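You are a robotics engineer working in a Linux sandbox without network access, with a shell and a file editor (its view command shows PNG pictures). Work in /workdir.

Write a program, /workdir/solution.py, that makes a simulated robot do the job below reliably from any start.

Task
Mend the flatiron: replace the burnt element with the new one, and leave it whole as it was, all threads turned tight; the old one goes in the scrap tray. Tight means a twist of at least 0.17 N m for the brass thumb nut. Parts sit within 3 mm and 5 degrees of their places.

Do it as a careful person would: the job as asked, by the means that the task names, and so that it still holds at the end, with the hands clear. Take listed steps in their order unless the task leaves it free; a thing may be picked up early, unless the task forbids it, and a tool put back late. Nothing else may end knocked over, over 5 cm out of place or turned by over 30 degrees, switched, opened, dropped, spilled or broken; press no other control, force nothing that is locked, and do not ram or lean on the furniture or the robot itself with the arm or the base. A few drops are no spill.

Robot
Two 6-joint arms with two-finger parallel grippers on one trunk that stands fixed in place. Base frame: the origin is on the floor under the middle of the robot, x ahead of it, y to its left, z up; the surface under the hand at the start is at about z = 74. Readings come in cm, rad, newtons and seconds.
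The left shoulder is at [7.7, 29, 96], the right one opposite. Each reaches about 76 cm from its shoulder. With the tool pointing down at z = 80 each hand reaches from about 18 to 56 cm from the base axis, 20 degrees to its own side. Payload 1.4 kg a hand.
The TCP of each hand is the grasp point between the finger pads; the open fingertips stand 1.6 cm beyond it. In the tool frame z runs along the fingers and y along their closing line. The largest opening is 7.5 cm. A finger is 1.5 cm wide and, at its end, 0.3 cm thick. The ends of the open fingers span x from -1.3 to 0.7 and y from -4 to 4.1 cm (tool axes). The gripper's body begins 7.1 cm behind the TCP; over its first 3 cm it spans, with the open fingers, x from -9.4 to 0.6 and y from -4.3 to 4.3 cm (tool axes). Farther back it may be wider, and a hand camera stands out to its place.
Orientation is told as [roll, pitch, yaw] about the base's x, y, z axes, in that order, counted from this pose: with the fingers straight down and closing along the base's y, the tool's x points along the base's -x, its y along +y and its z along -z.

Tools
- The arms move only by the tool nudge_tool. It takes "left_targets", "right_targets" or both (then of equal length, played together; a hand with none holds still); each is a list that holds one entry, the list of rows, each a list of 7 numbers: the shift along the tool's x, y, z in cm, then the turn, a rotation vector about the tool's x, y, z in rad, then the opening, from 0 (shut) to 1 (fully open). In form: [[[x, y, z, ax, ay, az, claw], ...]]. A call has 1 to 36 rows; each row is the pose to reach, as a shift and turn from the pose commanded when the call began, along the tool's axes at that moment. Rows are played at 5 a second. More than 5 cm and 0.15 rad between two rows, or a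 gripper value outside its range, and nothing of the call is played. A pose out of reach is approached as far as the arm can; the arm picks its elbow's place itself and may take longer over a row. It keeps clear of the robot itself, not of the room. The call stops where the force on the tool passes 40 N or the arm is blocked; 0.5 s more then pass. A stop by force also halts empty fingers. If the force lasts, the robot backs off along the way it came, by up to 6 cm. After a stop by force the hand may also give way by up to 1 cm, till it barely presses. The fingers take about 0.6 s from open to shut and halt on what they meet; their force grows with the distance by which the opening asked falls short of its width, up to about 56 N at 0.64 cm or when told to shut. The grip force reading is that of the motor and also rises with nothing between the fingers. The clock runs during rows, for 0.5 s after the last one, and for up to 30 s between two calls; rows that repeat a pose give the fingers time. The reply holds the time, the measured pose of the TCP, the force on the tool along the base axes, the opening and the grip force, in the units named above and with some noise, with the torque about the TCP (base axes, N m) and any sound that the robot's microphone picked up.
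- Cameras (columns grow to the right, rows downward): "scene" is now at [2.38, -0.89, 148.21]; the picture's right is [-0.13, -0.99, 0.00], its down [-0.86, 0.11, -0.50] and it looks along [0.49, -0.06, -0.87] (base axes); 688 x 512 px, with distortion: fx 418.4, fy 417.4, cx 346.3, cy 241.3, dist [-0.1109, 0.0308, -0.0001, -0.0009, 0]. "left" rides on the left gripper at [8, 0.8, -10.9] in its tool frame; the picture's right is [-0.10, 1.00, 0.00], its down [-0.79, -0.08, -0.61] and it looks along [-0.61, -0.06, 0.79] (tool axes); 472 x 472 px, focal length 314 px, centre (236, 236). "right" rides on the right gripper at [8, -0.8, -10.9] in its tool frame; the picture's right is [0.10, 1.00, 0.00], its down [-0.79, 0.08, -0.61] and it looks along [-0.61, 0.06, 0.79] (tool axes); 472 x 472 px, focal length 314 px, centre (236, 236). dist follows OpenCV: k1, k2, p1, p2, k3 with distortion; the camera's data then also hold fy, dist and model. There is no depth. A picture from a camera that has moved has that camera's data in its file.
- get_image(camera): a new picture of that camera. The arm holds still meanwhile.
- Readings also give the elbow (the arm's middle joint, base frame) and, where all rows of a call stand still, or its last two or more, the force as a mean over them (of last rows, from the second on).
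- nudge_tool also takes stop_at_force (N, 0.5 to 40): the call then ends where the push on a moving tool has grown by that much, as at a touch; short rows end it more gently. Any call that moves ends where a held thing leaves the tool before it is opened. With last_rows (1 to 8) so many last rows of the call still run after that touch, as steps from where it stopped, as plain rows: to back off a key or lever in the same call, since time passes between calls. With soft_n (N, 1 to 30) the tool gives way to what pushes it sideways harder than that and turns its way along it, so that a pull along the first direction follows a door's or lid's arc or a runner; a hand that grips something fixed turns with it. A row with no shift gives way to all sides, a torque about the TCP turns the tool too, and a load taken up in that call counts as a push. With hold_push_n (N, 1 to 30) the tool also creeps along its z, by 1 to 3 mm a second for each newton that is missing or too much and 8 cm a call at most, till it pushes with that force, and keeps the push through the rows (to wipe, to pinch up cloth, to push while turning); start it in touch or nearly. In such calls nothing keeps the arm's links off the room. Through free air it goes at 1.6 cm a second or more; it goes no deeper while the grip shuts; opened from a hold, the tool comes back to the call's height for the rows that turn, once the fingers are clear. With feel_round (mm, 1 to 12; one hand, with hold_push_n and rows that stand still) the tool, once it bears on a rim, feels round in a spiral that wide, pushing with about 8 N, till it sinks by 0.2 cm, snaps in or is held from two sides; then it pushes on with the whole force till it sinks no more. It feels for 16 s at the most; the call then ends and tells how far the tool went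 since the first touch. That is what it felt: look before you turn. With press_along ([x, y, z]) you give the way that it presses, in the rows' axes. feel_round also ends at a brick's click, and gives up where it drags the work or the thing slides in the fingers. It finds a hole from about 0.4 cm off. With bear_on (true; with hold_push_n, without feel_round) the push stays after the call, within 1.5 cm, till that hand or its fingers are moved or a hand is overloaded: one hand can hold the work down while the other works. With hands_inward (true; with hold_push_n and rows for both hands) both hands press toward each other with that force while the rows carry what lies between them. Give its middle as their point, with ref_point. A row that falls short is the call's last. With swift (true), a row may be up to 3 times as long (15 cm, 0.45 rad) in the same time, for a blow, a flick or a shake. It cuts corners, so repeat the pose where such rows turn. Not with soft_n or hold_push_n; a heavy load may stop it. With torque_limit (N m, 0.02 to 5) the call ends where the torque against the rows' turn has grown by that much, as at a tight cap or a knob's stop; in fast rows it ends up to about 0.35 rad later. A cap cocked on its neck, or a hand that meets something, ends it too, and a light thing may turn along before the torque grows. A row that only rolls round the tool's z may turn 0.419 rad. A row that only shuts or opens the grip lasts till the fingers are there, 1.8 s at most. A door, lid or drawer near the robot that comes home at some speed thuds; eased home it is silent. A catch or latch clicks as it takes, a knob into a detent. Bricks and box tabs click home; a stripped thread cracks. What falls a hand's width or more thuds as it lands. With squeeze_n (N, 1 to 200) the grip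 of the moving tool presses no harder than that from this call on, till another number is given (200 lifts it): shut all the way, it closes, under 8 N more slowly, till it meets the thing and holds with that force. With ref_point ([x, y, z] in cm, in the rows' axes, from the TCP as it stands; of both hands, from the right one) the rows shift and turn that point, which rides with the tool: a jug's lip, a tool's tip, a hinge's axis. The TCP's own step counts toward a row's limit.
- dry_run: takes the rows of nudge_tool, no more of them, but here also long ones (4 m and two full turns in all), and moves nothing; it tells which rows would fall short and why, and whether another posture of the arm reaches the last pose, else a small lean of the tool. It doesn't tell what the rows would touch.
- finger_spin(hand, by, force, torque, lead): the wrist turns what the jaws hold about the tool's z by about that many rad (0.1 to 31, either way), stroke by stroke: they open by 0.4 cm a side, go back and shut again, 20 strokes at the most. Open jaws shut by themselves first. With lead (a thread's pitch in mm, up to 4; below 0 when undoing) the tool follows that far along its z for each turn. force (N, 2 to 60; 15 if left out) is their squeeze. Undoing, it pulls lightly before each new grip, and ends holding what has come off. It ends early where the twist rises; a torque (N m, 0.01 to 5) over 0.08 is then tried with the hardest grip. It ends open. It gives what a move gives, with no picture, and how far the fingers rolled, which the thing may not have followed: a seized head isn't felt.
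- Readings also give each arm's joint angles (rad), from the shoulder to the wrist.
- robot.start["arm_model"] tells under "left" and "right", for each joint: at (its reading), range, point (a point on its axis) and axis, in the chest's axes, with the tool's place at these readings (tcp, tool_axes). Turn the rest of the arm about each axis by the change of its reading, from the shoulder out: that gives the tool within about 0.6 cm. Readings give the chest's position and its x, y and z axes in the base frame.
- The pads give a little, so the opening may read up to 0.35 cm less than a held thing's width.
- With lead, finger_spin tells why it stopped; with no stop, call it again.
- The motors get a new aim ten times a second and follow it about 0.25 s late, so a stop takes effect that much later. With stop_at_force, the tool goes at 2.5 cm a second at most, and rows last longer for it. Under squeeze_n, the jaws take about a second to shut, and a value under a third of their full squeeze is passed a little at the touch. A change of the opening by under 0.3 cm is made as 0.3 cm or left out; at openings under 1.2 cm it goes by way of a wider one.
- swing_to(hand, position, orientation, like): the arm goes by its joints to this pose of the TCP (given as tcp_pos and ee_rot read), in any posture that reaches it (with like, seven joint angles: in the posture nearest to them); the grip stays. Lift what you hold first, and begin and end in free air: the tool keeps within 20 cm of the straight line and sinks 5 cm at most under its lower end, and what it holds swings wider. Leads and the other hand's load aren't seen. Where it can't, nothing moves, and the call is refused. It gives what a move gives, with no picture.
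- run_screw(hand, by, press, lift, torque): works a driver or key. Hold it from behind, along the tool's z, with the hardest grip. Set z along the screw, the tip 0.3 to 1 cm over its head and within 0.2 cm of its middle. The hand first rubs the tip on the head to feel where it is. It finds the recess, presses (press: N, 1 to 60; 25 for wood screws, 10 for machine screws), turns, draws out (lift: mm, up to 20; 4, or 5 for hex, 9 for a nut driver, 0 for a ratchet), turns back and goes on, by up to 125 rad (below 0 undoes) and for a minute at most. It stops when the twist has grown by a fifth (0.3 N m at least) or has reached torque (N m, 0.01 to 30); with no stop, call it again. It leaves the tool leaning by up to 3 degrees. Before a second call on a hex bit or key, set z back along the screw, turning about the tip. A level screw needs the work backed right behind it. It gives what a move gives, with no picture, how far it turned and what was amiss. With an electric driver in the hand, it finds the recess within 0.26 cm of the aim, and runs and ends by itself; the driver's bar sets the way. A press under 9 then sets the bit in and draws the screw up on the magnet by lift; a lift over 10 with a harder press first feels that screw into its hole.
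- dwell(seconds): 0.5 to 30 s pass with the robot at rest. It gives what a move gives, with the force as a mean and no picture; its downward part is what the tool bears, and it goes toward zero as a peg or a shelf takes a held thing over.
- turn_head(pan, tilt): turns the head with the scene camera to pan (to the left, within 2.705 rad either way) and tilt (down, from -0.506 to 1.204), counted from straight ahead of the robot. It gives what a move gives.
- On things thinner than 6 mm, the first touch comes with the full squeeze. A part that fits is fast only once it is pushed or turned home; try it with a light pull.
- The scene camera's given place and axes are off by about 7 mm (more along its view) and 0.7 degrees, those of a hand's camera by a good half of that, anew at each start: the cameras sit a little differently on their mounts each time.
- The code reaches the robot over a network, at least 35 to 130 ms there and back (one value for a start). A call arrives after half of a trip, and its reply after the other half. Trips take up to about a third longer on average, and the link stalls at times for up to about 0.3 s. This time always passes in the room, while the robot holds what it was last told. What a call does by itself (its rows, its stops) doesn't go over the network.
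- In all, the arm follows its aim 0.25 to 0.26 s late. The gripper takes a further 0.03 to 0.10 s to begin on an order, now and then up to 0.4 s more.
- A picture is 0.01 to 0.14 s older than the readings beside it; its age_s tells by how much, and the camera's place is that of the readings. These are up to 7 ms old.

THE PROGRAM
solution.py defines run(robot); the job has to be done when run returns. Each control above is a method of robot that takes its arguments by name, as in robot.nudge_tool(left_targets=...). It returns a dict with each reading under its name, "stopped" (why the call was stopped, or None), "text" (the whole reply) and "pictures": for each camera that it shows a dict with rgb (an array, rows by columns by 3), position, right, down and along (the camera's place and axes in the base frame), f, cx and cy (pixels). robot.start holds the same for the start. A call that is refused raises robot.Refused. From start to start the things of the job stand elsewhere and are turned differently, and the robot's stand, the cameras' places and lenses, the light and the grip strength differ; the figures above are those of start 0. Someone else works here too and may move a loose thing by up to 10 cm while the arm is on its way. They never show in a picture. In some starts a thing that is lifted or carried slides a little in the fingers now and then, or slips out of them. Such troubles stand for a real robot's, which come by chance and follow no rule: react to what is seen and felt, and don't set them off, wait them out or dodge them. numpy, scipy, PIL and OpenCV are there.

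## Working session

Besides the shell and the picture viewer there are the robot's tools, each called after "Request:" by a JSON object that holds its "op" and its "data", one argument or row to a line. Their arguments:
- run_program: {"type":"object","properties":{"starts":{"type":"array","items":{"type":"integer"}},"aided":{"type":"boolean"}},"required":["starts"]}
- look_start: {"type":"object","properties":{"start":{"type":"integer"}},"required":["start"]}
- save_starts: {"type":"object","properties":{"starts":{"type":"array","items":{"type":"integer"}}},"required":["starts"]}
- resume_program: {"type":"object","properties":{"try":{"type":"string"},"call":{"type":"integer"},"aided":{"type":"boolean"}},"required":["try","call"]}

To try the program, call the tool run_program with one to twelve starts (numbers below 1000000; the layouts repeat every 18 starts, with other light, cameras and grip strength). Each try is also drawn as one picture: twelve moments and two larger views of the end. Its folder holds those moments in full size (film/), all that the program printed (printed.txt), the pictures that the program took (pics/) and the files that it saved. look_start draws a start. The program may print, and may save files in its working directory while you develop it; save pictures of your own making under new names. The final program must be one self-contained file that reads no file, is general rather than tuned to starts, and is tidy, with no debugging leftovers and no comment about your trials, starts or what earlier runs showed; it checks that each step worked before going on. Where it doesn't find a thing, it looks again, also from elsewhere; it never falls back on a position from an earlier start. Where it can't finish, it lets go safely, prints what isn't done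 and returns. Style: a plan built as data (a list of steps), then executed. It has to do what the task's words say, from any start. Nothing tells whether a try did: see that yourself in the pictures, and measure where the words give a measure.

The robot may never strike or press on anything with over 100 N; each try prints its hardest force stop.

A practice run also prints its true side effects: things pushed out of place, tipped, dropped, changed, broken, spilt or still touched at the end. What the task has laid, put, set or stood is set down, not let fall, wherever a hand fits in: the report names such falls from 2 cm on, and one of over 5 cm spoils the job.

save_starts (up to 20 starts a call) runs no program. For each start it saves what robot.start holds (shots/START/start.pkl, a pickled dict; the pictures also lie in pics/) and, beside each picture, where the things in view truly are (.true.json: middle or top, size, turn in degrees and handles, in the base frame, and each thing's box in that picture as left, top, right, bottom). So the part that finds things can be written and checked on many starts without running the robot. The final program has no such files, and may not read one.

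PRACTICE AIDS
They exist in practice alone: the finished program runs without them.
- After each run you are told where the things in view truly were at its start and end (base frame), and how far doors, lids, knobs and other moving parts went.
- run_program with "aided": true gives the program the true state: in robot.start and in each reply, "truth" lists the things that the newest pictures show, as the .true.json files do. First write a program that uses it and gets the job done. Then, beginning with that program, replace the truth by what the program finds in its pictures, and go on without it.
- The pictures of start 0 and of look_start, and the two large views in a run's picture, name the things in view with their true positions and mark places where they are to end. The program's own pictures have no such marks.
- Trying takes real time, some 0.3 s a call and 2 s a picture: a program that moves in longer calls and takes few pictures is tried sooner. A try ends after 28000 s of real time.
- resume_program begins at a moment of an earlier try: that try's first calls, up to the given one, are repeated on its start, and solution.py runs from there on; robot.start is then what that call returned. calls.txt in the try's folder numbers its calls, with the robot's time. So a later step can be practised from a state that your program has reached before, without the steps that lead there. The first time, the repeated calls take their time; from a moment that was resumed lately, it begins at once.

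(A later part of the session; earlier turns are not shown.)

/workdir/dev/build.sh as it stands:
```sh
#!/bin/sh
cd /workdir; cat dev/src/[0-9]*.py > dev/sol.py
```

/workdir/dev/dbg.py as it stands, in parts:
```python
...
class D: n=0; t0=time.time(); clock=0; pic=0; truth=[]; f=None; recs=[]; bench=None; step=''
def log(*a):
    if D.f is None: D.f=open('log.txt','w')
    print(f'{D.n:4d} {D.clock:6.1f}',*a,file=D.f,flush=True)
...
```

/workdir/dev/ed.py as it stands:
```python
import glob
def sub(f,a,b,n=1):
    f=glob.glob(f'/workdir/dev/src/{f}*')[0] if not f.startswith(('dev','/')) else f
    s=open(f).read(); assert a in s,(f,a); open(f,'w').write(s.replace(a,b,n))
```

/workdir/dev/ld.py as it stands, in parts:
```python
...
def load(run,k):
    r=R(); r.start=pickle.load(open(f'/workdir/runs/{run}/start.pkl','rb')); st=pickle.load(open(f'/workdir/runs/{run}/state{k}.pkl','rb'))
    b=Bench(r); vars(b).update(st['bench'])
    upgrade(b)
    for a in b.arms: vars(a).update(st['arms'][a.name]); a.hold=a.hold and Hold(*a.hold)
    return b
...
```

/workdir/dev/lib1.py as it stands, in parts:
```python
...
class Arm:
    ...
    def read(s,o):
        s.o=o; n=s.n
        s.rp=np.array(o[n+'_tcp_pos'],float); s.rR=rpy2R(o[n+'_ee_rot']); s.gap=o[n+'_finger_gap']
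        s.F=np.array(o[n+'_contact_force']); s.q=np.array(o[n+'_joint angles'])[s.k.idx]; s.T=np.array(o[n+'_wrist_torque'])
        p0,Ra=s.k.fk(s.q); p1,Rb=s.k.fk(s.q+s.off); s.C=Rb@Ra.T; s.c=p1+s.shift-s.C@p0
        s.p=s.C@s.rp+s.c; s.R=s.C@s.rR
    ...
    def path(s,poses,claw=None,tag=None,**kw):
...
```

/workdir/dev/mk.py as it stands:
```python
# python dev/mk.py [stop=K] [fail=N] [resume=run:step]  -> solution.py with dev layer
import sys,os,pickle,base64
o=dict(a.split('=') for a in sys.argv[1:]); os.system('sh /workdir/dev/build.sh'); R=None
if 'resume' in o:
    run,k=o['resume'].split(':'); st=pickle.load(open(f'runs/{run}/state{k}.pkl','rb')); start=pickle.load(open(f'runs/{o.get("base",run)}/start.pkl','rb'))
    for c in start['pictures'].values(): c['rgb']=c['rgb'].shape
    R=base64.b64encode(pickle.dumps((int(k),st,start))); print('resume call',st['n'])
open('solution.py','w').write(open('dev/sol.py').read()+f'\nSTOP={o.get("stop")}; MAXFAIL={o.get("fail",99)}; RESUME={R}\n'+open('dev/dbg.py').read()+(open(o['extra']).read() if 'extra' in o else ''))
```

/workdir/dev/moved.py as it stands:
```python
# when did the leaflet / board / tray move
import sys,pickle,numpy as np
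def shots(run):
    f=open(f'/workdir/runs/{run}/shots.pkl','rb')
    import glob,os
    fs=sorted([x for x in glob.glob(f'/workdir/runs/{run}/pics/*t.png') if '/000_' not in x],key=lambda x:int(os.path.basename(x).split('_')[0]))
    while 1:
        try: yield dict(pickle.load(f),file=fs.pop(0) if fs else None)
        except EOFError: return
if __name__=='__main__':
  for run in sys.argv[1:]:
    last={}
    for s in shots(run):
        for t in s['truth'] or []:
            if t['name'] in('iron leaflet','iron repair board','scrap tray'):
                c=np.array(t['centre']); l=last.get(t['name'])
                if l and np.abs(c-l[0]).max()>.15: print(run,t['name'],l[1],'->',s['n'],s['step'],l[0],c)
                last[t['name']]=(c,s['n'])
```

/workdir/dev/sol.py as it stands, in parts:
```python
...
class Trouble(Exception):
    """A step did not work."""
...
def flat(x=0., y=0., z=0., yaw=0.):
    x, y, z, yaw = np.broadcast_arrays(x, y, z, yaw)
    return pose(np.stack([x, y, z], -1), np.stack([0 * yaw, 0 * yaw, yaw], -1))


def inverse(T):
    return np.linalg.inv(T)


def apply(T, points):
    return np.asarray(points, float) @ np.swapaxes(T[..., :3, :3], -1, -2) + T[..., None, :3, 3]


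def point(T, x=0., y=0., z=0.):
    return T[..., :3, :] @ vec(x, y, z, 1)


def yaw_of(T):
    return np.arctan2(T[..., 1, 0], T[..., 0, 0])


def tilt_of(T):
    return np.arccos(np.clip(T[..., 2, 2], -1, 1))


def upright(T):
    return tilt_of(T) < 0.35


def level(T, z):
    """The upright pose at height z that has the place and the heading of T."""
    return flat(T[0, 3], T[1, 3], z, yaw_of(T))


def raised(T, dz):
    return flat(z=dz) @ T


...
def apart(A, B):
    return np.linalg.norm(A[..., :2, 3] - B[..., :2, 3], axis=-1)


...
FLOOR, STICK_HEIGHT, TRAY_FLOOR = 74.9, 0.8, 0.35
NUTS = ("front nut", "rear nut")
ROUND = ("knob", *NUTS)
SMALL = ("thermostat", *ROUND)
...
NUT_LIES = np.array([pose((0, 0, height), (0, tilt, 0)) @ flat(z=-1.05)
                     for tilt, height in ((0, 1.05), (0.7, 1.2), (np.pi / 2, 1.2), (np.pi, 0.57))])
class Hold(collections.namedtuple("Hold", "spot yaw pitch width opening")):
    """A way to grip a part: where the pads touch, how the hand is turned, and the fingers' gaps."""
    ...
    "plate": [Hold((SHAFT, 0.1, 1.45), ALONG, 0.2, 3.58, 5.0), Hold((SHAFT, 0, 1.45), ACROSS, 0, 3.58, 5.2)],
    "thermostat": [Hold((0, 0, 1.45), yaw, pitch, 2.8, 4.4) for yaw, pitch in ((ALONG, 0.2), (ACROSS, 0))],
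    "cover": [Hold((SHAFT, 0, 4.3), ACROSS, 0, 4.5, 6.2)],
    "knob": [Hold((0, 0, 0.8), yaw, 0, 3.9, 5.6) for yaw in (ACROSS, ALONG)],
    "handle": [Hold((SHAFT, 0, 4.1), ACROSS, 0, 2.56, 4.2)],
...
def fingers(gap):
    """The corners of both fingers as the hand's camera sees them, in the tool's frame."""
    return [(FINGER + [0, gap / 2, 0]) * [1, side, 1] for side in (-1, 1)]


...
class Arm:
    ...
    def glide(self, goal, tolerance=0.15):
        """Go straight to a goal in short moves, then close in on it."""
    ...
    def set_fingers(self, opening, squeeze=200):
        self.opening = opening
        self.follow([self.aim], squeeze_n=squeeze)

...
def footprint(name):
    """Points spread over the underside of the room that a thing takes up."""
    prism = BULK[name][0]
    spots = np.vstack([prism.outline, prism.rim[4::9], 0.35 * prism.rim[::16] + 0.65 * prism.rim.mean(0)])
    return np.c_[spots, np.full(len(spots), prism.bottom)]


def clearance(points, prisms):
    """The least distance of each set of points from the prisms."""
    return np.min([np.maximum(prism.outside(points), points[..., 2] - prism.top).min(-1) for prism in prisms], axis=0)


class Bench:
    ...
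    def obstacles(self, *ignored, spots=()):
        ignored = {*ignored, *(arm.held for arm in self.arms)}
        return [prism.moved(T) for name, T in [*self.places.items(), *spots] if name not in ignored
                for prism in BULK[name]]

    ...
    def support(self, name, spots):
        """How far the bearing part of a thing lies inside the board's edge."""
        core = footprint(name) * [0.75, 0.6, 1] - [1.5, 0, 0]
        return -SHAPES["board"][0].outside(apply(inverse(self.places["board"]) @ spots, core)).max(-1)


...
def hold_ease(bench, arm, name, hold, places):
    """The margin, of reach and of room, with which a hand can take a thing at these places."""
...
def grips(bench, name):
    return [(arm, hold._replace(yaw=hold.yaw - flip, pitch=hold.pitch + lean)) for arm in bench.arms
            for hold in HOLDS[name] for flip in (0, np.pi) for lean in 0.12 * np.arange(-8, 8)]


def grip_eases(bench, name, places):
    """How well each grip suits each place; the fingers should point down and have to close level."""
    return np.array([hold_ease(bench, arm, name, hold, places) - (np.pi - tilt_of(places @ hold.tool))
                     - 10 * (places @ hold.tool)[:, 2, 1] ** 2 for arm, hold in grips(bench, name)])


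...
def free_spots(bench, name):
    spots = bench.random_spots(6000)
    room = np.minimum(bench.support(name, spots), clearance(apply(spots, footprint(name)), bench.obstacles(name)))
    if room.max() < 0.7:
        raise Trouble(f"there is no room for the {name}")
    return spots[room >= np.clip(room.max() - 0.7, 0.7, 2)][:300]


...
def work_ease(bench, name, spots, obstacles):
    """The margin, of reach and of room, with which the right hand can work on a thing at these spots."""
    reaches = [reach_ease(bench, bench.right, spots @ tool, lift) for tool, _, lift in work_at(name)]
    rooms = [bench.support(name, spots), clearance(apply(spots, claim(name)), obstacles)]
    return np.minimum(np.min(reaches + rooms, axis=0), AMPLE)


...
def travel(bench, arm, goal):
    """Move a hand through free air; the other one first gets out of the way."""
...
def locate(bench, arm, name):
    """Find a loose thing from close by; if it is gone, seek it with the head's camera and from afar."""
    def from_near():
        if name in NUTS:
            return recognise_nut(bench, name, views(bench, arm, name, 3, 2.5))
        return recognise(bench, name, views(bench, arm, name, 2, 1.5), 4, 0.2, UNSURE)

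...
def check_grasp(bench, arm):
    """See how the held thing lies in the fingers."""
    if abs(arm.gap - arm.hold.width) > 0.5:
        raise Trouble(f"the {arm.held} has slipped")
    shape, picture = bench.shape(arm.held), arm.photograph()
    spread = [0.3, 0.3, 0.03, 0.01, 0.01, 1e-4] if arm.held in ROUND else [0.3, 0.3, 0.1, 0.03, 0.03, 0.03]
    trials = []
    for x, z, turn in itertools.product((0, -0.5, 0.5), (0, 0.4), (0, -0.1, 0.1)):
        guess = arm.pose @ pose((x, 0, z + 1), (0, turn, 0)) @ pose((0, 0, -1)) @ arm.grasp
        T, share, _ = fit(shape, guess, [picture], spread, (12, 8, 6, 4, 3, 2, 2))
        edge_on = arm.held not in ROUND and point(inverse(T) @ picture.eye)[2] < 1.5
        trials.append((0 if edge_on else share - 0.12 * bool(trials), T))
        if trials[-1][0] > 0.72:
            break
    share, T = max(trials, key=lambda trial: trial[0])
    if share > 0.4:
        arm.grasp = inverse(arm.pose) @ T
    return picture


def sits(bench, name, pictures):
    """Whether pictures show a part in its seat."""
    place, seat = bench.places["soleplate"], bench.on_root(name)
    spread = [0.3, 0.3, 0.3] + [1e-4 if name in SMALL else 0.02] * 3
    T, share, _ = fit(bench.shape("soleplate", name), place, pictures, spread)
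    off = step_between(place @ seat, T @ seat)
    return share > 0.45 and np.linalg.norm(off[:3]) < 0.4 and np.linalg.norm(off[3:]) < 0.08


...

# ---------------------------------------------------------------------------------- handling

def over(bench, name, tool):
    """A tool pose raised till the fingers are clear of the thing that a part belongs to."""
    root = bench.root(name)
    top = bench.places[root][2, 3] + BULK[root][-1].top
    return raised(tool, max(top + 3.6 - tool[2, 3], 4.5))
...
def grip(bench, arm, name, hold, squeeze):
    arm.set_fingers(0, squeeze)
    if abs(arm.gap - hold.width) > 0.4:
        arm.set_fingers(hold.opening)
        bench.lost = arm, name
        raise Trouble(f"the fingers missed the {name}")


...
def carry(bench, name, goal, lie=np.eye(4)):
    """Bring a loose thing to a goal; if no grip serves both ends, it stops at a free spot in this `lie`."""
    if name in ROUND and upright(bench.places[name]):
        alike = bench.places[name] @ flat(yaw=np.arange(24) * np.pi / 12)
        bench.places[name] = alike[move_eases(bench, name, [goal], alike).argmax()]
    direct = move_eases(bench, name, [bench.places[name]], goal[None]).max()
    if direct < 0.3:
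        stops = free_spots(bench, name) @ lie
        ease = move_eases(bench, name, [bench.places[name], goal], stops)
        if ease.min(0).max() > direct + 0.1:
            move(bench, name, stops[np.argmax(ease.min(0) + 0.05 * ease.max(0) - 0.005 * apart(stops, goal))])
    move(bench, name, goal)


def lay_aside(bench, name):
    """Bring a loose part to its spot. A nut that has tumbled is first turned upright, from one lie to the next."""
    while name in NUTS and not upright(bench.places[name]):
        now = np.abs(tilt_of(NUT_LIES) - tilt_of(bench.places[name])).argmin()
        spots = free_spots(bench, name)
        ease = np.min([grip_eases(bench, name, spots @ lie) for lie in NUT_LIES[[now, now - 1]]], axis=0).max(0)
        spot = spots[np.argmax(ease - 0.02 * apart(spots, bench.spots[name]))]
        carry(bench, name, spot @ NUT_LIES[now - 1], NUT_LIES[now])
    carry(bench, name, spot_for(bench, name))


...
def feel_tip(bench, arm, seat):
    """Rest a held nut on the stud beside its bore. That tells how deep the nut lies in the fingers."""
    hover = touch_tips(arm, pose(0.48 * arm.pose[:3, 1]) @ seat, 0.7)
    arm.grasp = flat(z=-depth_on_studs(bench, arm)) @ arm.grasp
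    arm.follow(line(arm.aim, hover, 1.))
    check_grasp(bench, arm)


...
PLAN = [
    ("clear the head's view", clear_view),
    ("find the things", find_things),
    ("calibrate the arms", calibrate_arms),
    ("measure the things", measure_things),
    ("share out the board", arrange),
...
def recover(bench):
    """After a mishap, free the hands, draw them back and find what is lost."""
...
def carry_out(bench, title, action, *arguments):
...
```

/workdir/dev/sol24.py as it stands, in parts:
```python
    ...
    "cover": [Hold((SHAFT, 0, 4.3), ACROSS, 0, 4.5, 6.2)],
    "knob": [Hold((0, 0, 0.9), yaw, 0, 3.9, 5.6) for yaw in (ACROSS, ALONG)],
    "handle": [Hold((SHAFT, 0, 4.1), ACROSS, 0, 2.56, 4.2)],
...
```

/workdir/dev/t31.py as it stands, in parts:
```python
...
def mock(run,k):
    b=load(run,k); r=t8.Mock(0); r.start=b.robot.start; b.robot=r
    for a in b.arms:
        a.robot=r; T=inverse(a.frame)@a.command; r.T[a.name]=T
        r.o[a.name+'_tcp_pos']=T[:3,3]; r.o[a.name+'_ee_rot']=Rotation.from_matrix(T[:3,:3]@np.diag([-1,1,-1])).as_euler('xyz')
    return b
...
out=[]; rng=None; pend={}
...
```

```bash
cd /workdir; cat dev/dbg.py; cat dev/t8.py; cat dev/mock.sh
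```

```text
# ================= dev layer =================
import pickle, time, base64, traceback, sys
np.set_printoptions(precision=2, suppress=True, linewidth=250)
class D: n=0; t0=time.time(); clock=0; pic=0; truth=[]; f=None; recs=[]; bench=None; step=''
def log(*a):
    if D.f is None: D.f=open('log.txt','w')
    print(f'{D.n:4d} {D.clock:6.1f}',*a,file=D.f,flush=True)
def pp(T): return f'[{T[0,3]:.2f} {T[1,3]:.2f} {T[2,3]:.2f} y{np.degrees(yaw_of(T)):.1f} t{np.degrees(T[:2,2]).round(1)}]'
def ss(s): return f'{s[:3]}{np.degrees(s[3:]).round(1)}'
def tlog(*names):
    for t in D.truth or []:
        if not names or any(n.split()[-1] in t['name'] for n in names):
            if 'leaflet' not in t['name']: log('      T',t['name'],t.get('centre'),t['yaw'],t.get('tilt'),t.get('foot_top_z'))
class Proxy:
    def __init__(s,r): s.r=r; s.start=r.start; s.Refused=r.Refused
    def __getattr__(s,k):
        def call(**kw):
            D.n+=1; o=getattr(s.r,k)(**kw); D.clock=o.get('clock',D.clock); D.truth=o.get('truth')
            x=[l for l in o['text'].split('\n') if l and not l.startswith(('clock','left','right','chest','head','truth'))]
            if x and k!='get_image': log('   TEXT',x)
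            return o
        return call
def overlay(tag,pictures,items):
    ims=[]
    for P in pictures[:3]:
        s=1.5; im=cv2.resize((255*(P.rgb/255)**.7).astype(np.uint8)[...,::-1],None,fx=s,fy=s)
        for shape,T in items:
            p=apply(T,contour(shape,point(inverse(T)@P.eye))[0])
            if len(p):
                for a in (P.project(p[P.shows(p)])+.5)*s-.5: cv2.circle(im,tuple((a*16).astype(int)),14,(0,255,0),-1,cv2.LINE_AA,4)
        ims.append(im[::-1,::-1] if im.shape[0]==im.shape[1] else im)
    D.pic+=1; nm=f'o{D.n:04d}_{tag.replace(" ","_")}'; cv2.imwrite(nm+'.jpg',np.hstack(ims),[1,80]); return nm
def state(b): return dict(bench={k:(None if k=='lost' else v) for k,v in vars(b).items() if k not in('robot','arms','left','right')},arms={a.name:{k:(tuple(v) if isinstance(v,Hold) else v) for k,v in vars(a).items() if k!='robot'} for a in b.arms},n=D.n)
def wrapf(owner,name):
    def deco(g):
        f=getattr(owner,name) if owner else globals()[name]
        w=lambda *a,**k:g(f,*a,**k)
        setattr(owner,name,w) if owner else globals().__setitem__(name,w)
    return deco
@wrapf(Arm,'follow')
def _(f,a,aims,**k):
    try: f(a,aims,**k)
    finally: log('  ',a.name[0],'/'.join(x.name for x in traceback.extract_stack()[-9:-2] if x.name[0] not in '_<')[-38:],len(aims),pp(a.pose),'lag',ss(step_between(a.aim,a.pose)),'F',a.reply[a.name+'_contact_force'],'tw',a.twist,'g',a.gap,a.reply[a.name+'_gripper_force'])
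@wrapf(Arm,'photograph')
def _(f,a):
    P=f(a); P.n=D.n; b=D.bench
    with open('shots.pkl','ab') as o: pickle.dump(dict(n=D.n,arm=a.name,step=D.step,eye=P.eye,tool=P.tool,gap=a.gap,f=P.focal[0],held=a.held,grasp=a.grasp,places=b.places,carrier=b.carrier,seats=b.seats,truth=D.truth),o)
    return P
@wrapf(None,'fit')
def _(f,*a,**k): o=f(*a,**k); D.recs.append(o); return o
@wrapf(None,'search')
def _(f,*a,**k): o=f(*a,**k); D.scores=[s for s,_ in o]; return o
@wrapf(None,'recognise')
def _(f,b,name,pics,*a,**k):
    D.recs=[]; old=b.places.get(name,np.eye(4)); t=time.process_time(); ok=f(b,name,pics,*a,**k); T=D.recs[-1][0]
    log('SEE',name,ok,pp(T),'d',ss(step_between(old,T)),'score',np.array(D.scores),'share',np.array([r[1] for r in D.recs]),'view',np.array([r[2] for r in D.recs]),f'{time.process_time()-t:.1f}s',overlay('see '+name,pics,[(b.shape(name),T)])); tlog(name); return ok
@wrapf(None,'check_grasp')
def _(f,b,a):
    D.recs=[]; old=a.grasp; P=f(b,a)
    log('GRASP',a.held,'d',ss(step_between(old,a.grasp)),'nom',ss(step_between(inverse(a.hold.tool),a.grasp)),'share',np.array([r[1] for r in D.recs]),pp(a.pose@a.grasp),overlay('grasp '+a.held,[P],[(b.shape(a.held),P.tool@a.grasp)])); tlog(a.held); return P
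@wrapf(None,'sits')
def _(f,b,name,pics):
    ok=f(b,name,pics); c='soleplate'; T,q,v=D.recs[-1]
    log('SITS',name,ok,ss(step_between(b.pose_of(name),T@b.on_root(name))),round(q,2),round(v,2),overlay('sits '+name,pics,[(b.shape(c,name),T)])); tlog(name,'soleplate'); return ok
@wrapf(None,'depth_on_studs')
def _(f,b,a):
    d=f(b,a)
    if getattr(D,'dn',0)!=D.n: D.dn=D.n; log('DEPTH',a.held,round(d,2),pp(inverse(b.places['soleplate']@SEATS[a.held])@a.pose@a.grasp)); tlog(a.held,'soleplate')
    return d
@wrapf(None,'lower')
def _(f,a,place,*x):
    try: return f(a,place,*x)
    finally: log('LOWER',a.held,pp(inverse(place)@a.pose@a.grasp)); tlog(a.held,'soleplate')
@wrapf(None,'wind_back')
def _(f,b,name,*x):
    o=f(b,name,*x); log('WIND',name,round(turns_out(b,name),2),pp(b.places['soleplate']),np.array(D.recs[-1][1:])); tlog(name,'soleplate'); return o
@wrapf(None,'turn_tight')
def _(f,b,name):
    tlog(name); o=f(b,name); log('TIGHT',name,o); tlog(name,'soleplate'); return o
@wrapf(None,'recover')
def _(f,b,*x):
    log('RECOVER'); tlog(); D.fails=getattr(D,'fails',0)+1
    if D.fails>MAXFAIL: raise KeyboardInterrupt
    return f(b,*x)
@wrapf(Trouble,'__init__')
def _(f,s,*a): f(s,*a); log('TROUBLE',*a)
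@wrapf(None,'carry_out')
def _(f,b,title,*x):
    D.bench=b; D.step=title; k=TITLES.index(title); log('STEP',k,title,int(time.time()-D.t0)); pickle.dump(state(b),open(f'state{k}.pkl','wb'))
    if k==STOP: raise KeyboardInterrupt
    if k==5: log('SPOTS',{n:pp(T) for n,T in b.spots.items()},[np.degrees(a.offsets) for a in b.arms])
    return f(b,title,*x)
TITLES=[s[0] for s in PLAN]+["let go safely"]
@wrapf(None,'run')
def _(f,robot):
    r=Proxy(robot)
    if RESUME:
        k,st,start=pickle.loads(base64.b64decode(RESUME)); r.start=start; D.n=st['n']; del PLAN[:k]
        for c in start['pictures'].values(): c['rgb']=np.zeros(c['rgb'],np.uint8)
        @wrapf(Bench,'__init__')
        def _(g,b,robot):
            g(b,robot); vars(b).update(st['bench'])
            for a in b.arms: vars(a).update(st['arms'][a.name]); a.hold=a.hold and Hold(*a.hold)
    else: pickle.dump(robot.start,open('start.pkl','wb'))
    try: f(r)
    except KeyboardInterrupt: print('dev stop at',D.step)
    except Exception: log(traceback.format_exc()); print('CRASH',D.step,traceback.format_exc()[-300:])
    import resource; log('END',int(time.time()-D.t0),resource.getrusage(0).ru_maxrss//1000,'MB cpu',int(time.process_time()))
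@wrapf(None,'sight_shaft')
def _(f,seat,P):
    T=f(seat,P); log('SHAFT',point(inverse(seat)@T),np.array([r[1]*r[2] for r in D.recs[-9:]]),overlay('shaft',[P],[([Prism(disc(0,0,.3),.8,.8)],T)])); tlog('thermostat','knob','soleplate'); return T
@wrapf(None,'recognise_nut')
def _(f,b,name,pics):
    D.recs=[]; ok=f(b,name,pics); R=D.recs[:50*len(pics)]; sh=np.array([r[1] for r in R]).reshape(50,-1); ti=np.degrees([tilt_of(r[0]) for r in R[::len(pics)]]); k=sh.mean(1).argmax(); T=b.places[name] if ok else R[k*len(pics)][0]
    log('NUT',name,ok,point(T,z=.81),'tilt',ti[k].round(),sh[k],'other',sh.mean(1)[abs(ti-ti[k])>25].max().round(2),overlay('nut',pics,[(NUT,T)])); tlog(name); return ok
@wrapf(None,'element_clings')
def _(f,*a): o=f(*a); log('CLINGS',o,D.recs[-1][1]); return o
@wrapf(None,'take')
def _(f,b,a,name,hold): log('TAKE',a.name,name,round(hold.yaw,1),round(hold.pitch,2),round(float(hold_ease(b,a,name,hold,b.pose_of(name))),1)); return f(b,a,name,hold)
@wrapf(None,'feel_tip')
def _(f,*a): log('FEEL'); f(*a); log('FELT')
# kinematic mock: planner and logic only
import sys,json,pickle,time; sys.path.insert(0,'dev')
import sol; from sol import *
np.set_printoptions(precision=1,suppress=True,linewidth=200)
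def truth(s):
    t={}
    for c in('left','right','scene'):
        for th in json.load(open(f'shots/{s}/pics/000_{c}.true.json'))['things']: t[th['name']]=th
    t.setdefault('scrap tray',dict(centre=[70.3,2.2],yaw=-138))
    return {k:flat(*t[n]['centre'][:2],z,np.radians(t[n]['yaw'])) for k,n,z in[('board','iron repair board',74.9),('soleplate','soleplate',74.9),('tray','scrap tray',74.9),('new element','new element',75.7),('sticks','new element',74.9)]}
class Mock:
    class Refused(Exception): pass
    def __init__(s,n): s.start=pickle.load(open(f'shots/{n}/start.pkl','rb')); s.t=0; s.calls=0; s.o=dict(s.start); s.T={a:downward(*s.start[a+'_tcp_pos'],*s.start[a+'_ee_rot'][::-1]) for a in('left','right')}
    def swing_to(s,**k): return s.o
    def nudge_tool(s,**k):
        a='left' if 'left_targets' in k else 'right'; rows=np.array(k[a+'_targets'][0]); P=pose(np.vstack([[0,0,0],rows[:,:3]]),np.vstack([[0,0,0],rows[:,3:6]]))
        d=np.array([step_between(A,B) for A,B in zip(P,P[1:])]); m=3 if k.get('swift') else 1
        if np.linalg.norm(d[:,:3],axis=1).max()>5*m or np.linalg.norm(d[:,3:],axis=1).max()>.15*m: raise RuntimeError(f'long row {np.linalg.norm(d[:,:3],axis=1)} {np.linalg.norm(d[:,3:],axis=1)*100}')
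        s.T[a]=s.T[a]@P[-1]; s.t+=.6+.2*len(rows); s.calls+=1
        s.o[a+'_tcp_pos']=s.T[a][:3,3]; s.o[a+'_ee_rot']=Rotation.from_matrix(s.T[a][:3,:3]@np.diag([-1,1,-1])).as_euler('xyz'); s.o[a+'_finger_gap']=max(rows[-1,6]*7.5,2.4); s.o[a+'_wrist_torque']=[0,0,.8]
        return s.o
Arm.sag=lambda a,m:0*m
lo=sol.lay_out; LM=[]
def lay(b,c,x): o=lo(b,c,x); LM.append(o[0]); lay.n=[len(v) for v in c.values()]; return o
sol.lay_out=lay
def main(n):
    LM.clear()
    r=Mock(n); b=Bench(r); b.places.update(truth(n)); b.home=b.places['soleplate']; out=[]
    Arm.photograph=lambda a:a.develop(a.robot.start['pictures'][a.name])
    sol.recognise_nut=sol.recognise=lambda *a,**k:True; sol.sits=lambda *a:True; sol.check_grasp=lambda b,a:a.photograph(); sol.fit=lambda s,g,*a:(g,1,1)
    def grip(b,a,name,h,sq=0):
        a.set_fingers(0)
        if h not in HOLDS[name][:1] or name=='soleplate' or a.name=='left': out.append(f'{name[:4]}:{a.name[0]}{h.yaw:.1f}/{h.pitch}')
    sol.grip=grip; sol.feel_tip=lambda b,a,s:touch_tips(a,s,.7); sol.element_clings=lambda *a:True; sol.lower=lambda a,p,x,s:a.glide(p@inverse(a.grasp))
    for title,f,*args in PLAN:
        t=time.time()
        try:
            if f in(find_things,measure_things): continue
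            if f is calibrate_arms:
                for a in b.arms: g=a.given_mount; tour(b,a); a.given_mount=g
                locate(b,b.right,'soleplate'); locate(b,b.right,'new element'); continue
            f(b,*args)
            if f is arrange: out.append(f'arr {time.time()-t:.0f}s {len(LM)} {max(LM):.1f} {lay.n[:4]} iron {b.spots["soleplate"][:2,3]} {np.degrees(yaw_of(b.spots["soleplate"])):.0f}'); pickle.dump((b.places,b.spots),open(f'/tmp/lay{n}.pkl','wb'))
        except Trouble as e: out.append(f'!! {title}: {e}'); break
    print(n,round(r.t),r.calls,' '.join(out),flush=True)
if __name__=='__main__':
    for n in sys.argv[1:]: main(int(n))
#!/bin/sh
cd /workdir; sh dev/build.sh; export OMP_NUM_THREADS=1; python dev/t8.py 0 1 2 3 4 5 6 7 8 > /tmp/m1 2>&1 & python dev/t8.py 9 10 11 12 13 14 15 16 17 > /tmp/m2 2>&1; wait; cat /tmp/m1 /tmp/m2 | sed 's/\(fron\|rear\):r[-0-9./]* *//g' | cut -c1-200
```

```bash
cd /workdir; cat > /tmp/e.py <<'EOF'
import sys; sys.path.insert(0,'dev')
from ed import sub
sub('25','Hold((0, 0, 1.45), yaw, pitch, 2.8, 4.4)','Hold((0, 0, 1.6), yaw, pitch, 2.8, 4.4)')
sub('25','Hold((0, 0, 0.8), yaw, 0, 3.9, 5.6)','Hold((0, 0, 0.9), yaw, 0, 3.9, 5.6)')
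sub('70','''    arm.set_fingers(0, squeeze)
    if abs(arm.gap - hold.width) > 0.4:
        arm.set_fingers(hold.opening)
        bench.lost = arm, name
        raise Trouble(f"the fingers missed the {name}")
''','''    """Shut the fingers on a part; if their tips catch something wider beneath it, try a little higher."""
    for _ in range(3):
        arm.set_fingers(0, squeeze)
        excess = arm.gap - hold.width
        if abs(excess) < 0.4:
            return
        arm.set_fingers(hold.opening)
        if excess < 0:
            break
        arm.glide(raised(arm.pose, 0.3), 0.1)
    bench.lost = arm, name
    raise Trouble(f"the fingers missed the {name}")
''')
sub('70','''    """Rest a held nut on the stud beside its bore. That tells how deep the nut lies in the fingers."""''',
'''    """Rest a held part just beside its way in. That tells how deep it lies in the fingers."""''')
sub('70','''        if name in NUTS:
            feel_tip''','''        if name in ("thermostat", *NUTS):
            feel_tip''')
sub('60','''1e-4] if arm.held in ROUND else''','''1e-4] if arm.held in SMALL else''')
sub('60','return share > 0.45 and np','return share > 0.55 and np')
sub('70','''        alike = bench.places[name] @ flat(yaw=np.arange(24) * np.pi / 12)
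''','''        alike = bench.places[name] @ ALL_ROUND
''')
sub('70','''handling

def over(''','''handling

ALL_ROUND = flat(yaw=np.arange(24) * np.pi / 12)


def over(''')
sub('70','''def lay_aside(bench, name):
''','''def pull_clear(bench, name):
    """Draw a tumbled nut out of a tight place, gripping it whichever way there is room for the hand."""
    alike = level(bench.places[name] @ flat(z=1.05), FLOOR) @ ALL_ROUND
    ease = grip_eases(bench, name, alike)
    best, turn = np.unravel_index(ease.argmax(), ease.shape)
    (arm, hold), start = grips(bench, name)[best], alike[turn]
    ends = ALL_ROUND @ flat(5) @ inverse(ALL_ROUND) @ start
    room = np.minimum(bench.support(name, ends), clearance(apply(ends, footprint(name)), bench.obstacles(name)))
    end = ends[np.argmax(room + hold_ease(bench, arm, name, hold, ends))]
    arm.opening, bench.lost = hold.opening + 0.8, (arm, name)
    travel(bench, arm, over(bench, name, start @ hold.tool))
    arm.glide(start @ hold.tool)
    arm.set_fingers(0, 8)
    arm.glide(raised(end @ hold.tool, 0.1), 0.3)
    arm.set_fingers(hold.opening)
    bench.places[name] = end
    locate(bench, arm, name)
    bench.lost = None


def lay_aside(bench, name):
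''')
sub('70','''    while name in NUTS and not upright(bench.places[name]):
        now =''','''    if name in NUTS and not upright(bench.places[name]) and grip_eases(bench, name, bench.places[name][None]).max() < 0.3:
        pull_clear(bench, name)
    while name in NUTS and not upright(bench.places[name]):
        now =''')
EOF
python /tmp/e.py; sh dev/build.sh; cat > dev/t40.py <<'EOF'
from ld import *
b=load('025_start124',22); n='rear nut'
iron=b.places['soleplate']; print(point(iron),np.degrees(yaw_of(iron)))
rng=np.random.default_rng(1)
for x,y in [(0.8,6.4),(0.8,-6.4),(-5,6.6),(-5,-6.6),(5,4.8),(5,-4.8),(-11.5,0),(-11.5,3),(0,7.5),(0,-7.5),(0,9),(0,-9),(0,11),(0,-11)]:
    e=[]
    for lie in NUT_LIES[1:3]:
        P=iron@flat(x,y)@ALL_ROUND[::2]@lie
        e.append(grip_eases(b,n,P).max(0))
    alike=iron@flat(x,y)@ALL_ROUND; ease=grip_eases(b,n,alike); best,turn=np.unravel_index(ease.argmax(),ease.shape); arm,hold=grips(b,n)[best]
    T=alike[turn]@hold.tool
    print(x,y,np.array(e).round(1)[0],'any',arm.name,round(ease.max(),2),round(float(hold_ease(b,arm,n,hold,alike[turn])),2),'lean',round(np.degrees(np.pi-tilt_of(T))),'yaw',round(np.degrees(yaw_of(inverse(iron)@T))))
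EOF
cd dev; python t40.py
```

```text
[ 29.38 -30.27  75.  ] -89.89024041732112
0.8 6.4 [-1.2 -0.9 -0.   0.7 -0.2 -0.9 -1.2 -0.8 -0.8 -0.8 -0.8 -0.8] any right 0.75 1.1 lean 20 yaw -90
0.8 -6.4 [-1.  -1.3 -1.9 -1.8 -2.  -1.5 -1.  -1.3 -2.  -1.7 -2.  -1.6] any right -1.01 -0.99 lean 1 yaw 0
-5 6.6 [-1.  -0.8 -0.1  0.9 -0.2 -0.9 -1.  -0.8 -0.8 -0.7 -0.8 -0.9] any right 0.81 1.15 lean 20 yaw -90
-5 -6.6 [-0.9 -1.6 -1.9 -2.  -1.8 -1.3 -0.9 -1.5 -1.8 -1.9 -1.8 -1.4] any right -1.02 -0.78 lean 14 yaw -15
5 4.8 [-0.9 -0.4  0.5 -0.3 -0.9 -1.4 -0.9 -1.2 -0.8 -0.8 -1.2 -1.3] any right 0.37 0.84 lean 27 yaw -120
5 -4.8 [-0.9 -1.4 -1.5 -1.4 -1.6 -1.1 -0.9 -1.4 -1.7 -1.3 -1.5 -0.8] any right -0.78 -0.29 lean 28 yaw -30
-11.5 0 [-0.8 -0.8 -0.9 -1.  -0.9 -0.3  0.2 -0.3 -0.9 -1.1 -0.9 -0.8] any right 0.19 0.68 lean 28 yaw 0
-11.5 3 [-0.8 -0.5 -0.8 -0.9 -0.9 -0.3 -0.1 -0.3 -0.9 -0.9 -0.9 -0.8] any right 0.1 0.46 lean 21 yaw 0
0 7.5 [-0.3 -0.1  0.8  1.   0.7 -0.2 -0.3 -0.4 -0.8 -0.4 -0.8 -0.3] any right 0.99 1.46 lean 27 yaw -75
0 -7.5 [-0.2 -1.5 -2.1 -1.7 -2.1 -1.5 -0.2 -1.5 -2.3 -2.  -2.3 -1.5] any right -0.2 -0.19 lean 1 yaw 0
0 9 [ 1.2  1.4  1.3  0.9  1.3  1.3  1.2 -0.  -0.4 -0.4 -0.3  0.8] any right 1.43 1.91 lean 27 yaw -45
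0 -9 [-0.3 -1.1 -1.7 -1.6 -1.7 -1.7 -0.3 -1.8 -3.  -2.6 -3.  -1.8] any right 0.08 0.44 lean 20 yaw -165
0 11 [ 2.5  2.3  1.7  1.5  1.7  2.2  2.5  1.8 -0.2  0.1 -0.2  2.2] any right 2.49 2.5 lean 1 yaw -165
0 -11 [-2.3 -1.2 -1.8 -1.7 -2.2 -1.1 -2.3 -3.  -3.3 -3.  -3.3 -3. ] any right -1.31 -0.84 lean 27 yaw -150
```

```bash
cd /workdir; cat > /tmp/e.py <<'EOF'
import sys; sys.path.insert(0,'dev')
from ed import sub
sub('70','''    ease = grip_eases(bench, name, alike)
    best, turn''','''    ease = grip_eases(bench, name, alike)
    if grip_eases(bench, name, bench.places[name][None]).max() > min(ease.max() - 0.2, 0.3):
        return
    best, turn''')
sub('70','''    if name in NUTS and not upright(bench.places[name]) and grip_eases(bench, name, bench.places[name][None]).max() < 0.3:
''','''    if name in NUTS and not upright(bench.places[name]):
''')
sub('70','"""Draw a tumbled nut out of a tight place, gripping it whichever way there is room for the hand."""',
 '"""If a tumbled nut lies in a tight place, grip it whichever way there is room for the hand and draw it out."""')
EOF
python /tmp/e.py; cat > dev/x_cramp.py <<'EOF'

def cramp(bench):
    n='front nut'; k=1+(int(abs(bench.robot.start['left_tcp_pos'][0]*100))%4==0); log('TUMBLE',k)
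    for now in range(k):
        spots = free_spots(bench, n)
        ease = np.min([grip_eases(bench, n, spots @ lie) for lie in NUT_LIES[[now, now + 1]]], axis=0).max(0)
        carry(bench, n, spots[np.argmax(ease - 0.02 * apart(spots, bench.spots[n]))] @ NUT_LIES[now + 1], NUT_LIES[now])
    # set the iron down hard by the nut
    nut=level(bench.places[n]@flat(z=1.05),FLOOR); iron=bench.places['soleplate']; r=bench.random; best=[]
    xs=r.uniform(-8,5,3000); side=r.choice([-1,1],3000); ys=side*(np.interp(xs,[-10.2,-7.7,-4.4,-1.2,2,5],[4.8,5.23,5.32,5.11,4.48,3.45])+1.9)
    c=nut@flat(yaw=r.uniform(-np.pi,np.pi,3000))@flat(-xs,-ys); c=c[work_ease(bench,'soleplate',c,bench.obstacles('soleplate',n))>0.8][:30]
    for T in c:
        bench.places['soleplate']=T; d=grip_eases(bench,n,bench.places[n][None]).max(); a=grip_eases(bench,n,nut@ALL_ROUND).max(); best.append(min(a,.3)-max(d,-.5))
    bench.places['soleplate']=iron; log('CRAMP',len(c),np.array(best))
    if len(c): carry(bench,'soleplate',c[np.argmax(best)]); locate(bench,bench.right,'soleplate')
def cramp_once(bench):
    if not getattr(D,'tumbled',0):
        D.tumbled=1
        try: cramp(bench)
        except Trouble: recover(bench)
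        log('CRAMPED'); n='front nut'; bench.places[n]=level(bench.places[n],FLOOR)@flat(1,0.5); bench.lost=bench.right,n
    recover(bench)
PLAN[20:23]=[PLAN[21],PLAN[22],("lay the nut over",cramp_once),PLAN[20]]
PLAN[16:16]=[("take out the thermostat",take_off,"thermostat")]
TITLES=[s[0] for s in PLAN]+["let go safely"]
EOF
sh dev/build.sh; python dev/lint.py; cat dev/t37.py
```

```text
unused local contour eye
unused local hides eye
unused attr left
undefined set() lines 1852
# mock: the plate slips in the carry and the thermostat stays in the fingers
import sys; runs=sys.argv[2:]; at=sys.argv[1]; sys.argv=['',0,0,0]
exec(open('/workdir/dev/t31.py').read())
sol.shade_share=lambda *a:0.
for run in runs:
    b=mock(run,4); rng=np.random.default_rng(0); st={'n':0}; out.clear()
    def cg(b,a):
        if a.held=='plate' and sys._getframe(1).f_code.co_name==at and not st['n']:
            st['n']=1; W[a.name]=2.8; pend['plate']=stepped(b.spots['plate'],vec(1,1,0,0,0,.3)); raise Trouble('the plate has slipped')
        return a.photograph()
    sol.check_grasp=cg
    for step in PLAN[4:]:
        ok=carry_out(b,*step)
        if not ok: break
    print(run,ok,out,b.carrier,flush=True)
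```

```bash
cd /workdir/dev; cat t31.py; cat > t41.py <<'EOF'
# mock: nut beside the iron
import sys; runs=sys.argv[1:]; sys.argv=['',0,0,0]
exec(open('/workdir/dev/t31.py').read())
class D: pass
log=lambda *a: out.append(' '.join(map(str,a))[:60])
exec(open('/workdir/dev/x_cramp.py').read().replace("bench.places[n]=level(bench.places[n],FLOOR)@flat(1,0.5);",""))
pc=sol.pull_clear
def pull(b,n):
    p=b.places[n]; pc(b,n); out.append(f'PULL {apart(p,b.places[n]):.1f}')
sol.pull_clear=pull
for run in runs:
    b=mock(run,4); rng=np.random.default_rng(0); out.clear(); D.tumbled=0
    for step in PLAN[4:]:
        ok=carry_out(b,*step)
        if not ok: break
    print(run,ok,out,flush=True)
EOF
OMP_NUM_THREADS=1 timeout 500 python t41.py 025_start124 025_start118 025_start119 025_start121 2>&1 | tail -20 | cut -c1-400
```

```text
# stochastic mock from real states: python t31.py seed0 nseeds moveprob RUN...
import os; os.chdir('/workdir')
from ld import *
import t8,time,io,contextlib
def mock(run,k):
    b=load(run,k); r=t8.Mock(0); r.start=b.robot.start; b.robot=r
    for a in b.arms:
        a.robot=r; T=inverse(a.frame)@a.command; r.T[a.name]=T
        r.o[a.name+'_tcp_pos']=T[:3,3]; r.o[a.name+'_ee_rot']=Rotation.from_matrix(T[:3,:3]@np.diag([-1,1,-1])).as_euler('xyz')
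    return b
Arm.photograph=lambda a:a.develop(a.robot.start['pictures'][a.name])
sol.recognise_nut=sol.recognise=lambda *a,**k:True; sol.check_grasp=lambda b,a:a.photograph()
sol.sits=lambda *a:True; sol.fit=lambda s,g,*a:(g,1,1); sol.element_clings=lambda *a:True; sol.lower=lambda a,p,x,s:a.glide(p@inverse(a.grasp)); sol.feel_tip=lambda b,a,s:touch_tips(a,s,.7)
out=[]; rng=None; pend={}
def grip(b,a,name,h,sq=0):
    a.set_fingers(0); b.robot.o[a.name+'_finger_gap']=h.width; W[a.name]=h.width
    if name in b.places and not b.on_iron(name,b.places[name]):
        e=hold_ease(b,a,name,h,b.places[name])
        if e<.3: out.append(f'{name[:5]}:e{e:.1f}')
W={'left':2.4,'right':2.4}
n0=t8.Mock.nudge_tool
def nudge(s,**k):
    o=n0(s,**k); a='left' if 'left_targets' in k else 'right'; c=k[a+'_targets'][0][-1][6]; o[a+'_finger_gap']=c*7.5 if c else W[a]; return o
t8.Mock.nudge_tool=nudge
sol.grip=grip
g0,l0=sol.glance,sol.locate
def glance(b,a,name):
    if sys._getframe(1).f_code.co_name=='reach_for' and name not in pend and name!='soleplate' and rng.random()<float(sys.argv[3]):
        for _ in range(30):
            d,t=rng.uniform(3,10),rng.uniform(0,6.3); T=stepped(b.places[name],vec(d*np.cos(t),d*np.sin(t),0,0,0,rng.uniform(-.4,.4)))
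            if b.support(name,T)>1 and clearance(apply(T,footprint(name)),b.obstacles(name,'sticks' if name=='new element' else ''))>1.5:
                pend[name]=T; out.append('M:'+name[:5]); return False
    return g0(b,a,name)
def locate(b,a,name):
    if pend.get(name) is not None: b.places[name]=pend[name]; pend[name]=None
    l0(b,a,name)
sol.glance,sol.locate=glance,locate
for run in sys.argv[4:]:
  for seed in range(int(sys.argv[1]),int(sys.argv[1])+int(sys.argv[2])):
    out.clear(); pend.clear(); t8.LM.clear(); t=time.time(); b=mock(run,4); b.random=np.random.default_rng(seed); rng=np.random.default_rng([seed,int(run[9:])]); ok=True
    for step in PLAN[4:]:
        with contextlib.redirect_stdout(io.StringIO()) as f: ok=carry_out(b,*step)
        c=collections.Counter(l for l in f.getvalue().split('\n') if l and 'been moved' not in l); out+=[f'[{k[9:]} x{v}]' for k,v in c.items()]
        if not ok: break
    print(run,seed,'ok' if ok else 'FAIL',f'{max(t8.LM):.1f}',' '.join(out),flush=True)
025_start124 True ['TUMBLE 2', 'CRAMP 21 [0.7 0.7 0.8 0.7 0.8 0.8 0.8 0.8 0.7 0.6 0.8 0.8 0.', 'CRAMPED', 'PULL 6.0']
025_start118 True ['TUMBLE 2', 'CRAMP 30 [ 0.5 -0.3 -0.5  0.7 -0.1  0.7 -0.1 -0.   0.5 -0.5 ', 'CRAMPED', 'PULL 4.2']
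025_start119 True ['TUMBLE 1', 'CRAMP 30 [ 0.3 -0.  -0.   0.3 -0.2  0.1  0.1  0.4 -0.1 -0.  ', 'CRAMPED', 'PULL 4.4']
025_start121 True ['TUMBLE 1', 'CRAMP 30 [ 0.3  0.   0.8  0.8  0.8  0.4  0.6  0.3  0.1  0.1 ', 'CRAMPED', 'PULL 4.4']
```

```bash
cd /workdir; cp -r dev/src dev/src_026; python dev/mk.py extra=dev/x_cramp.py fail=14; python -c "import ast;ast.parse(open('solution.py').read())"
```

```text
(no output)
```

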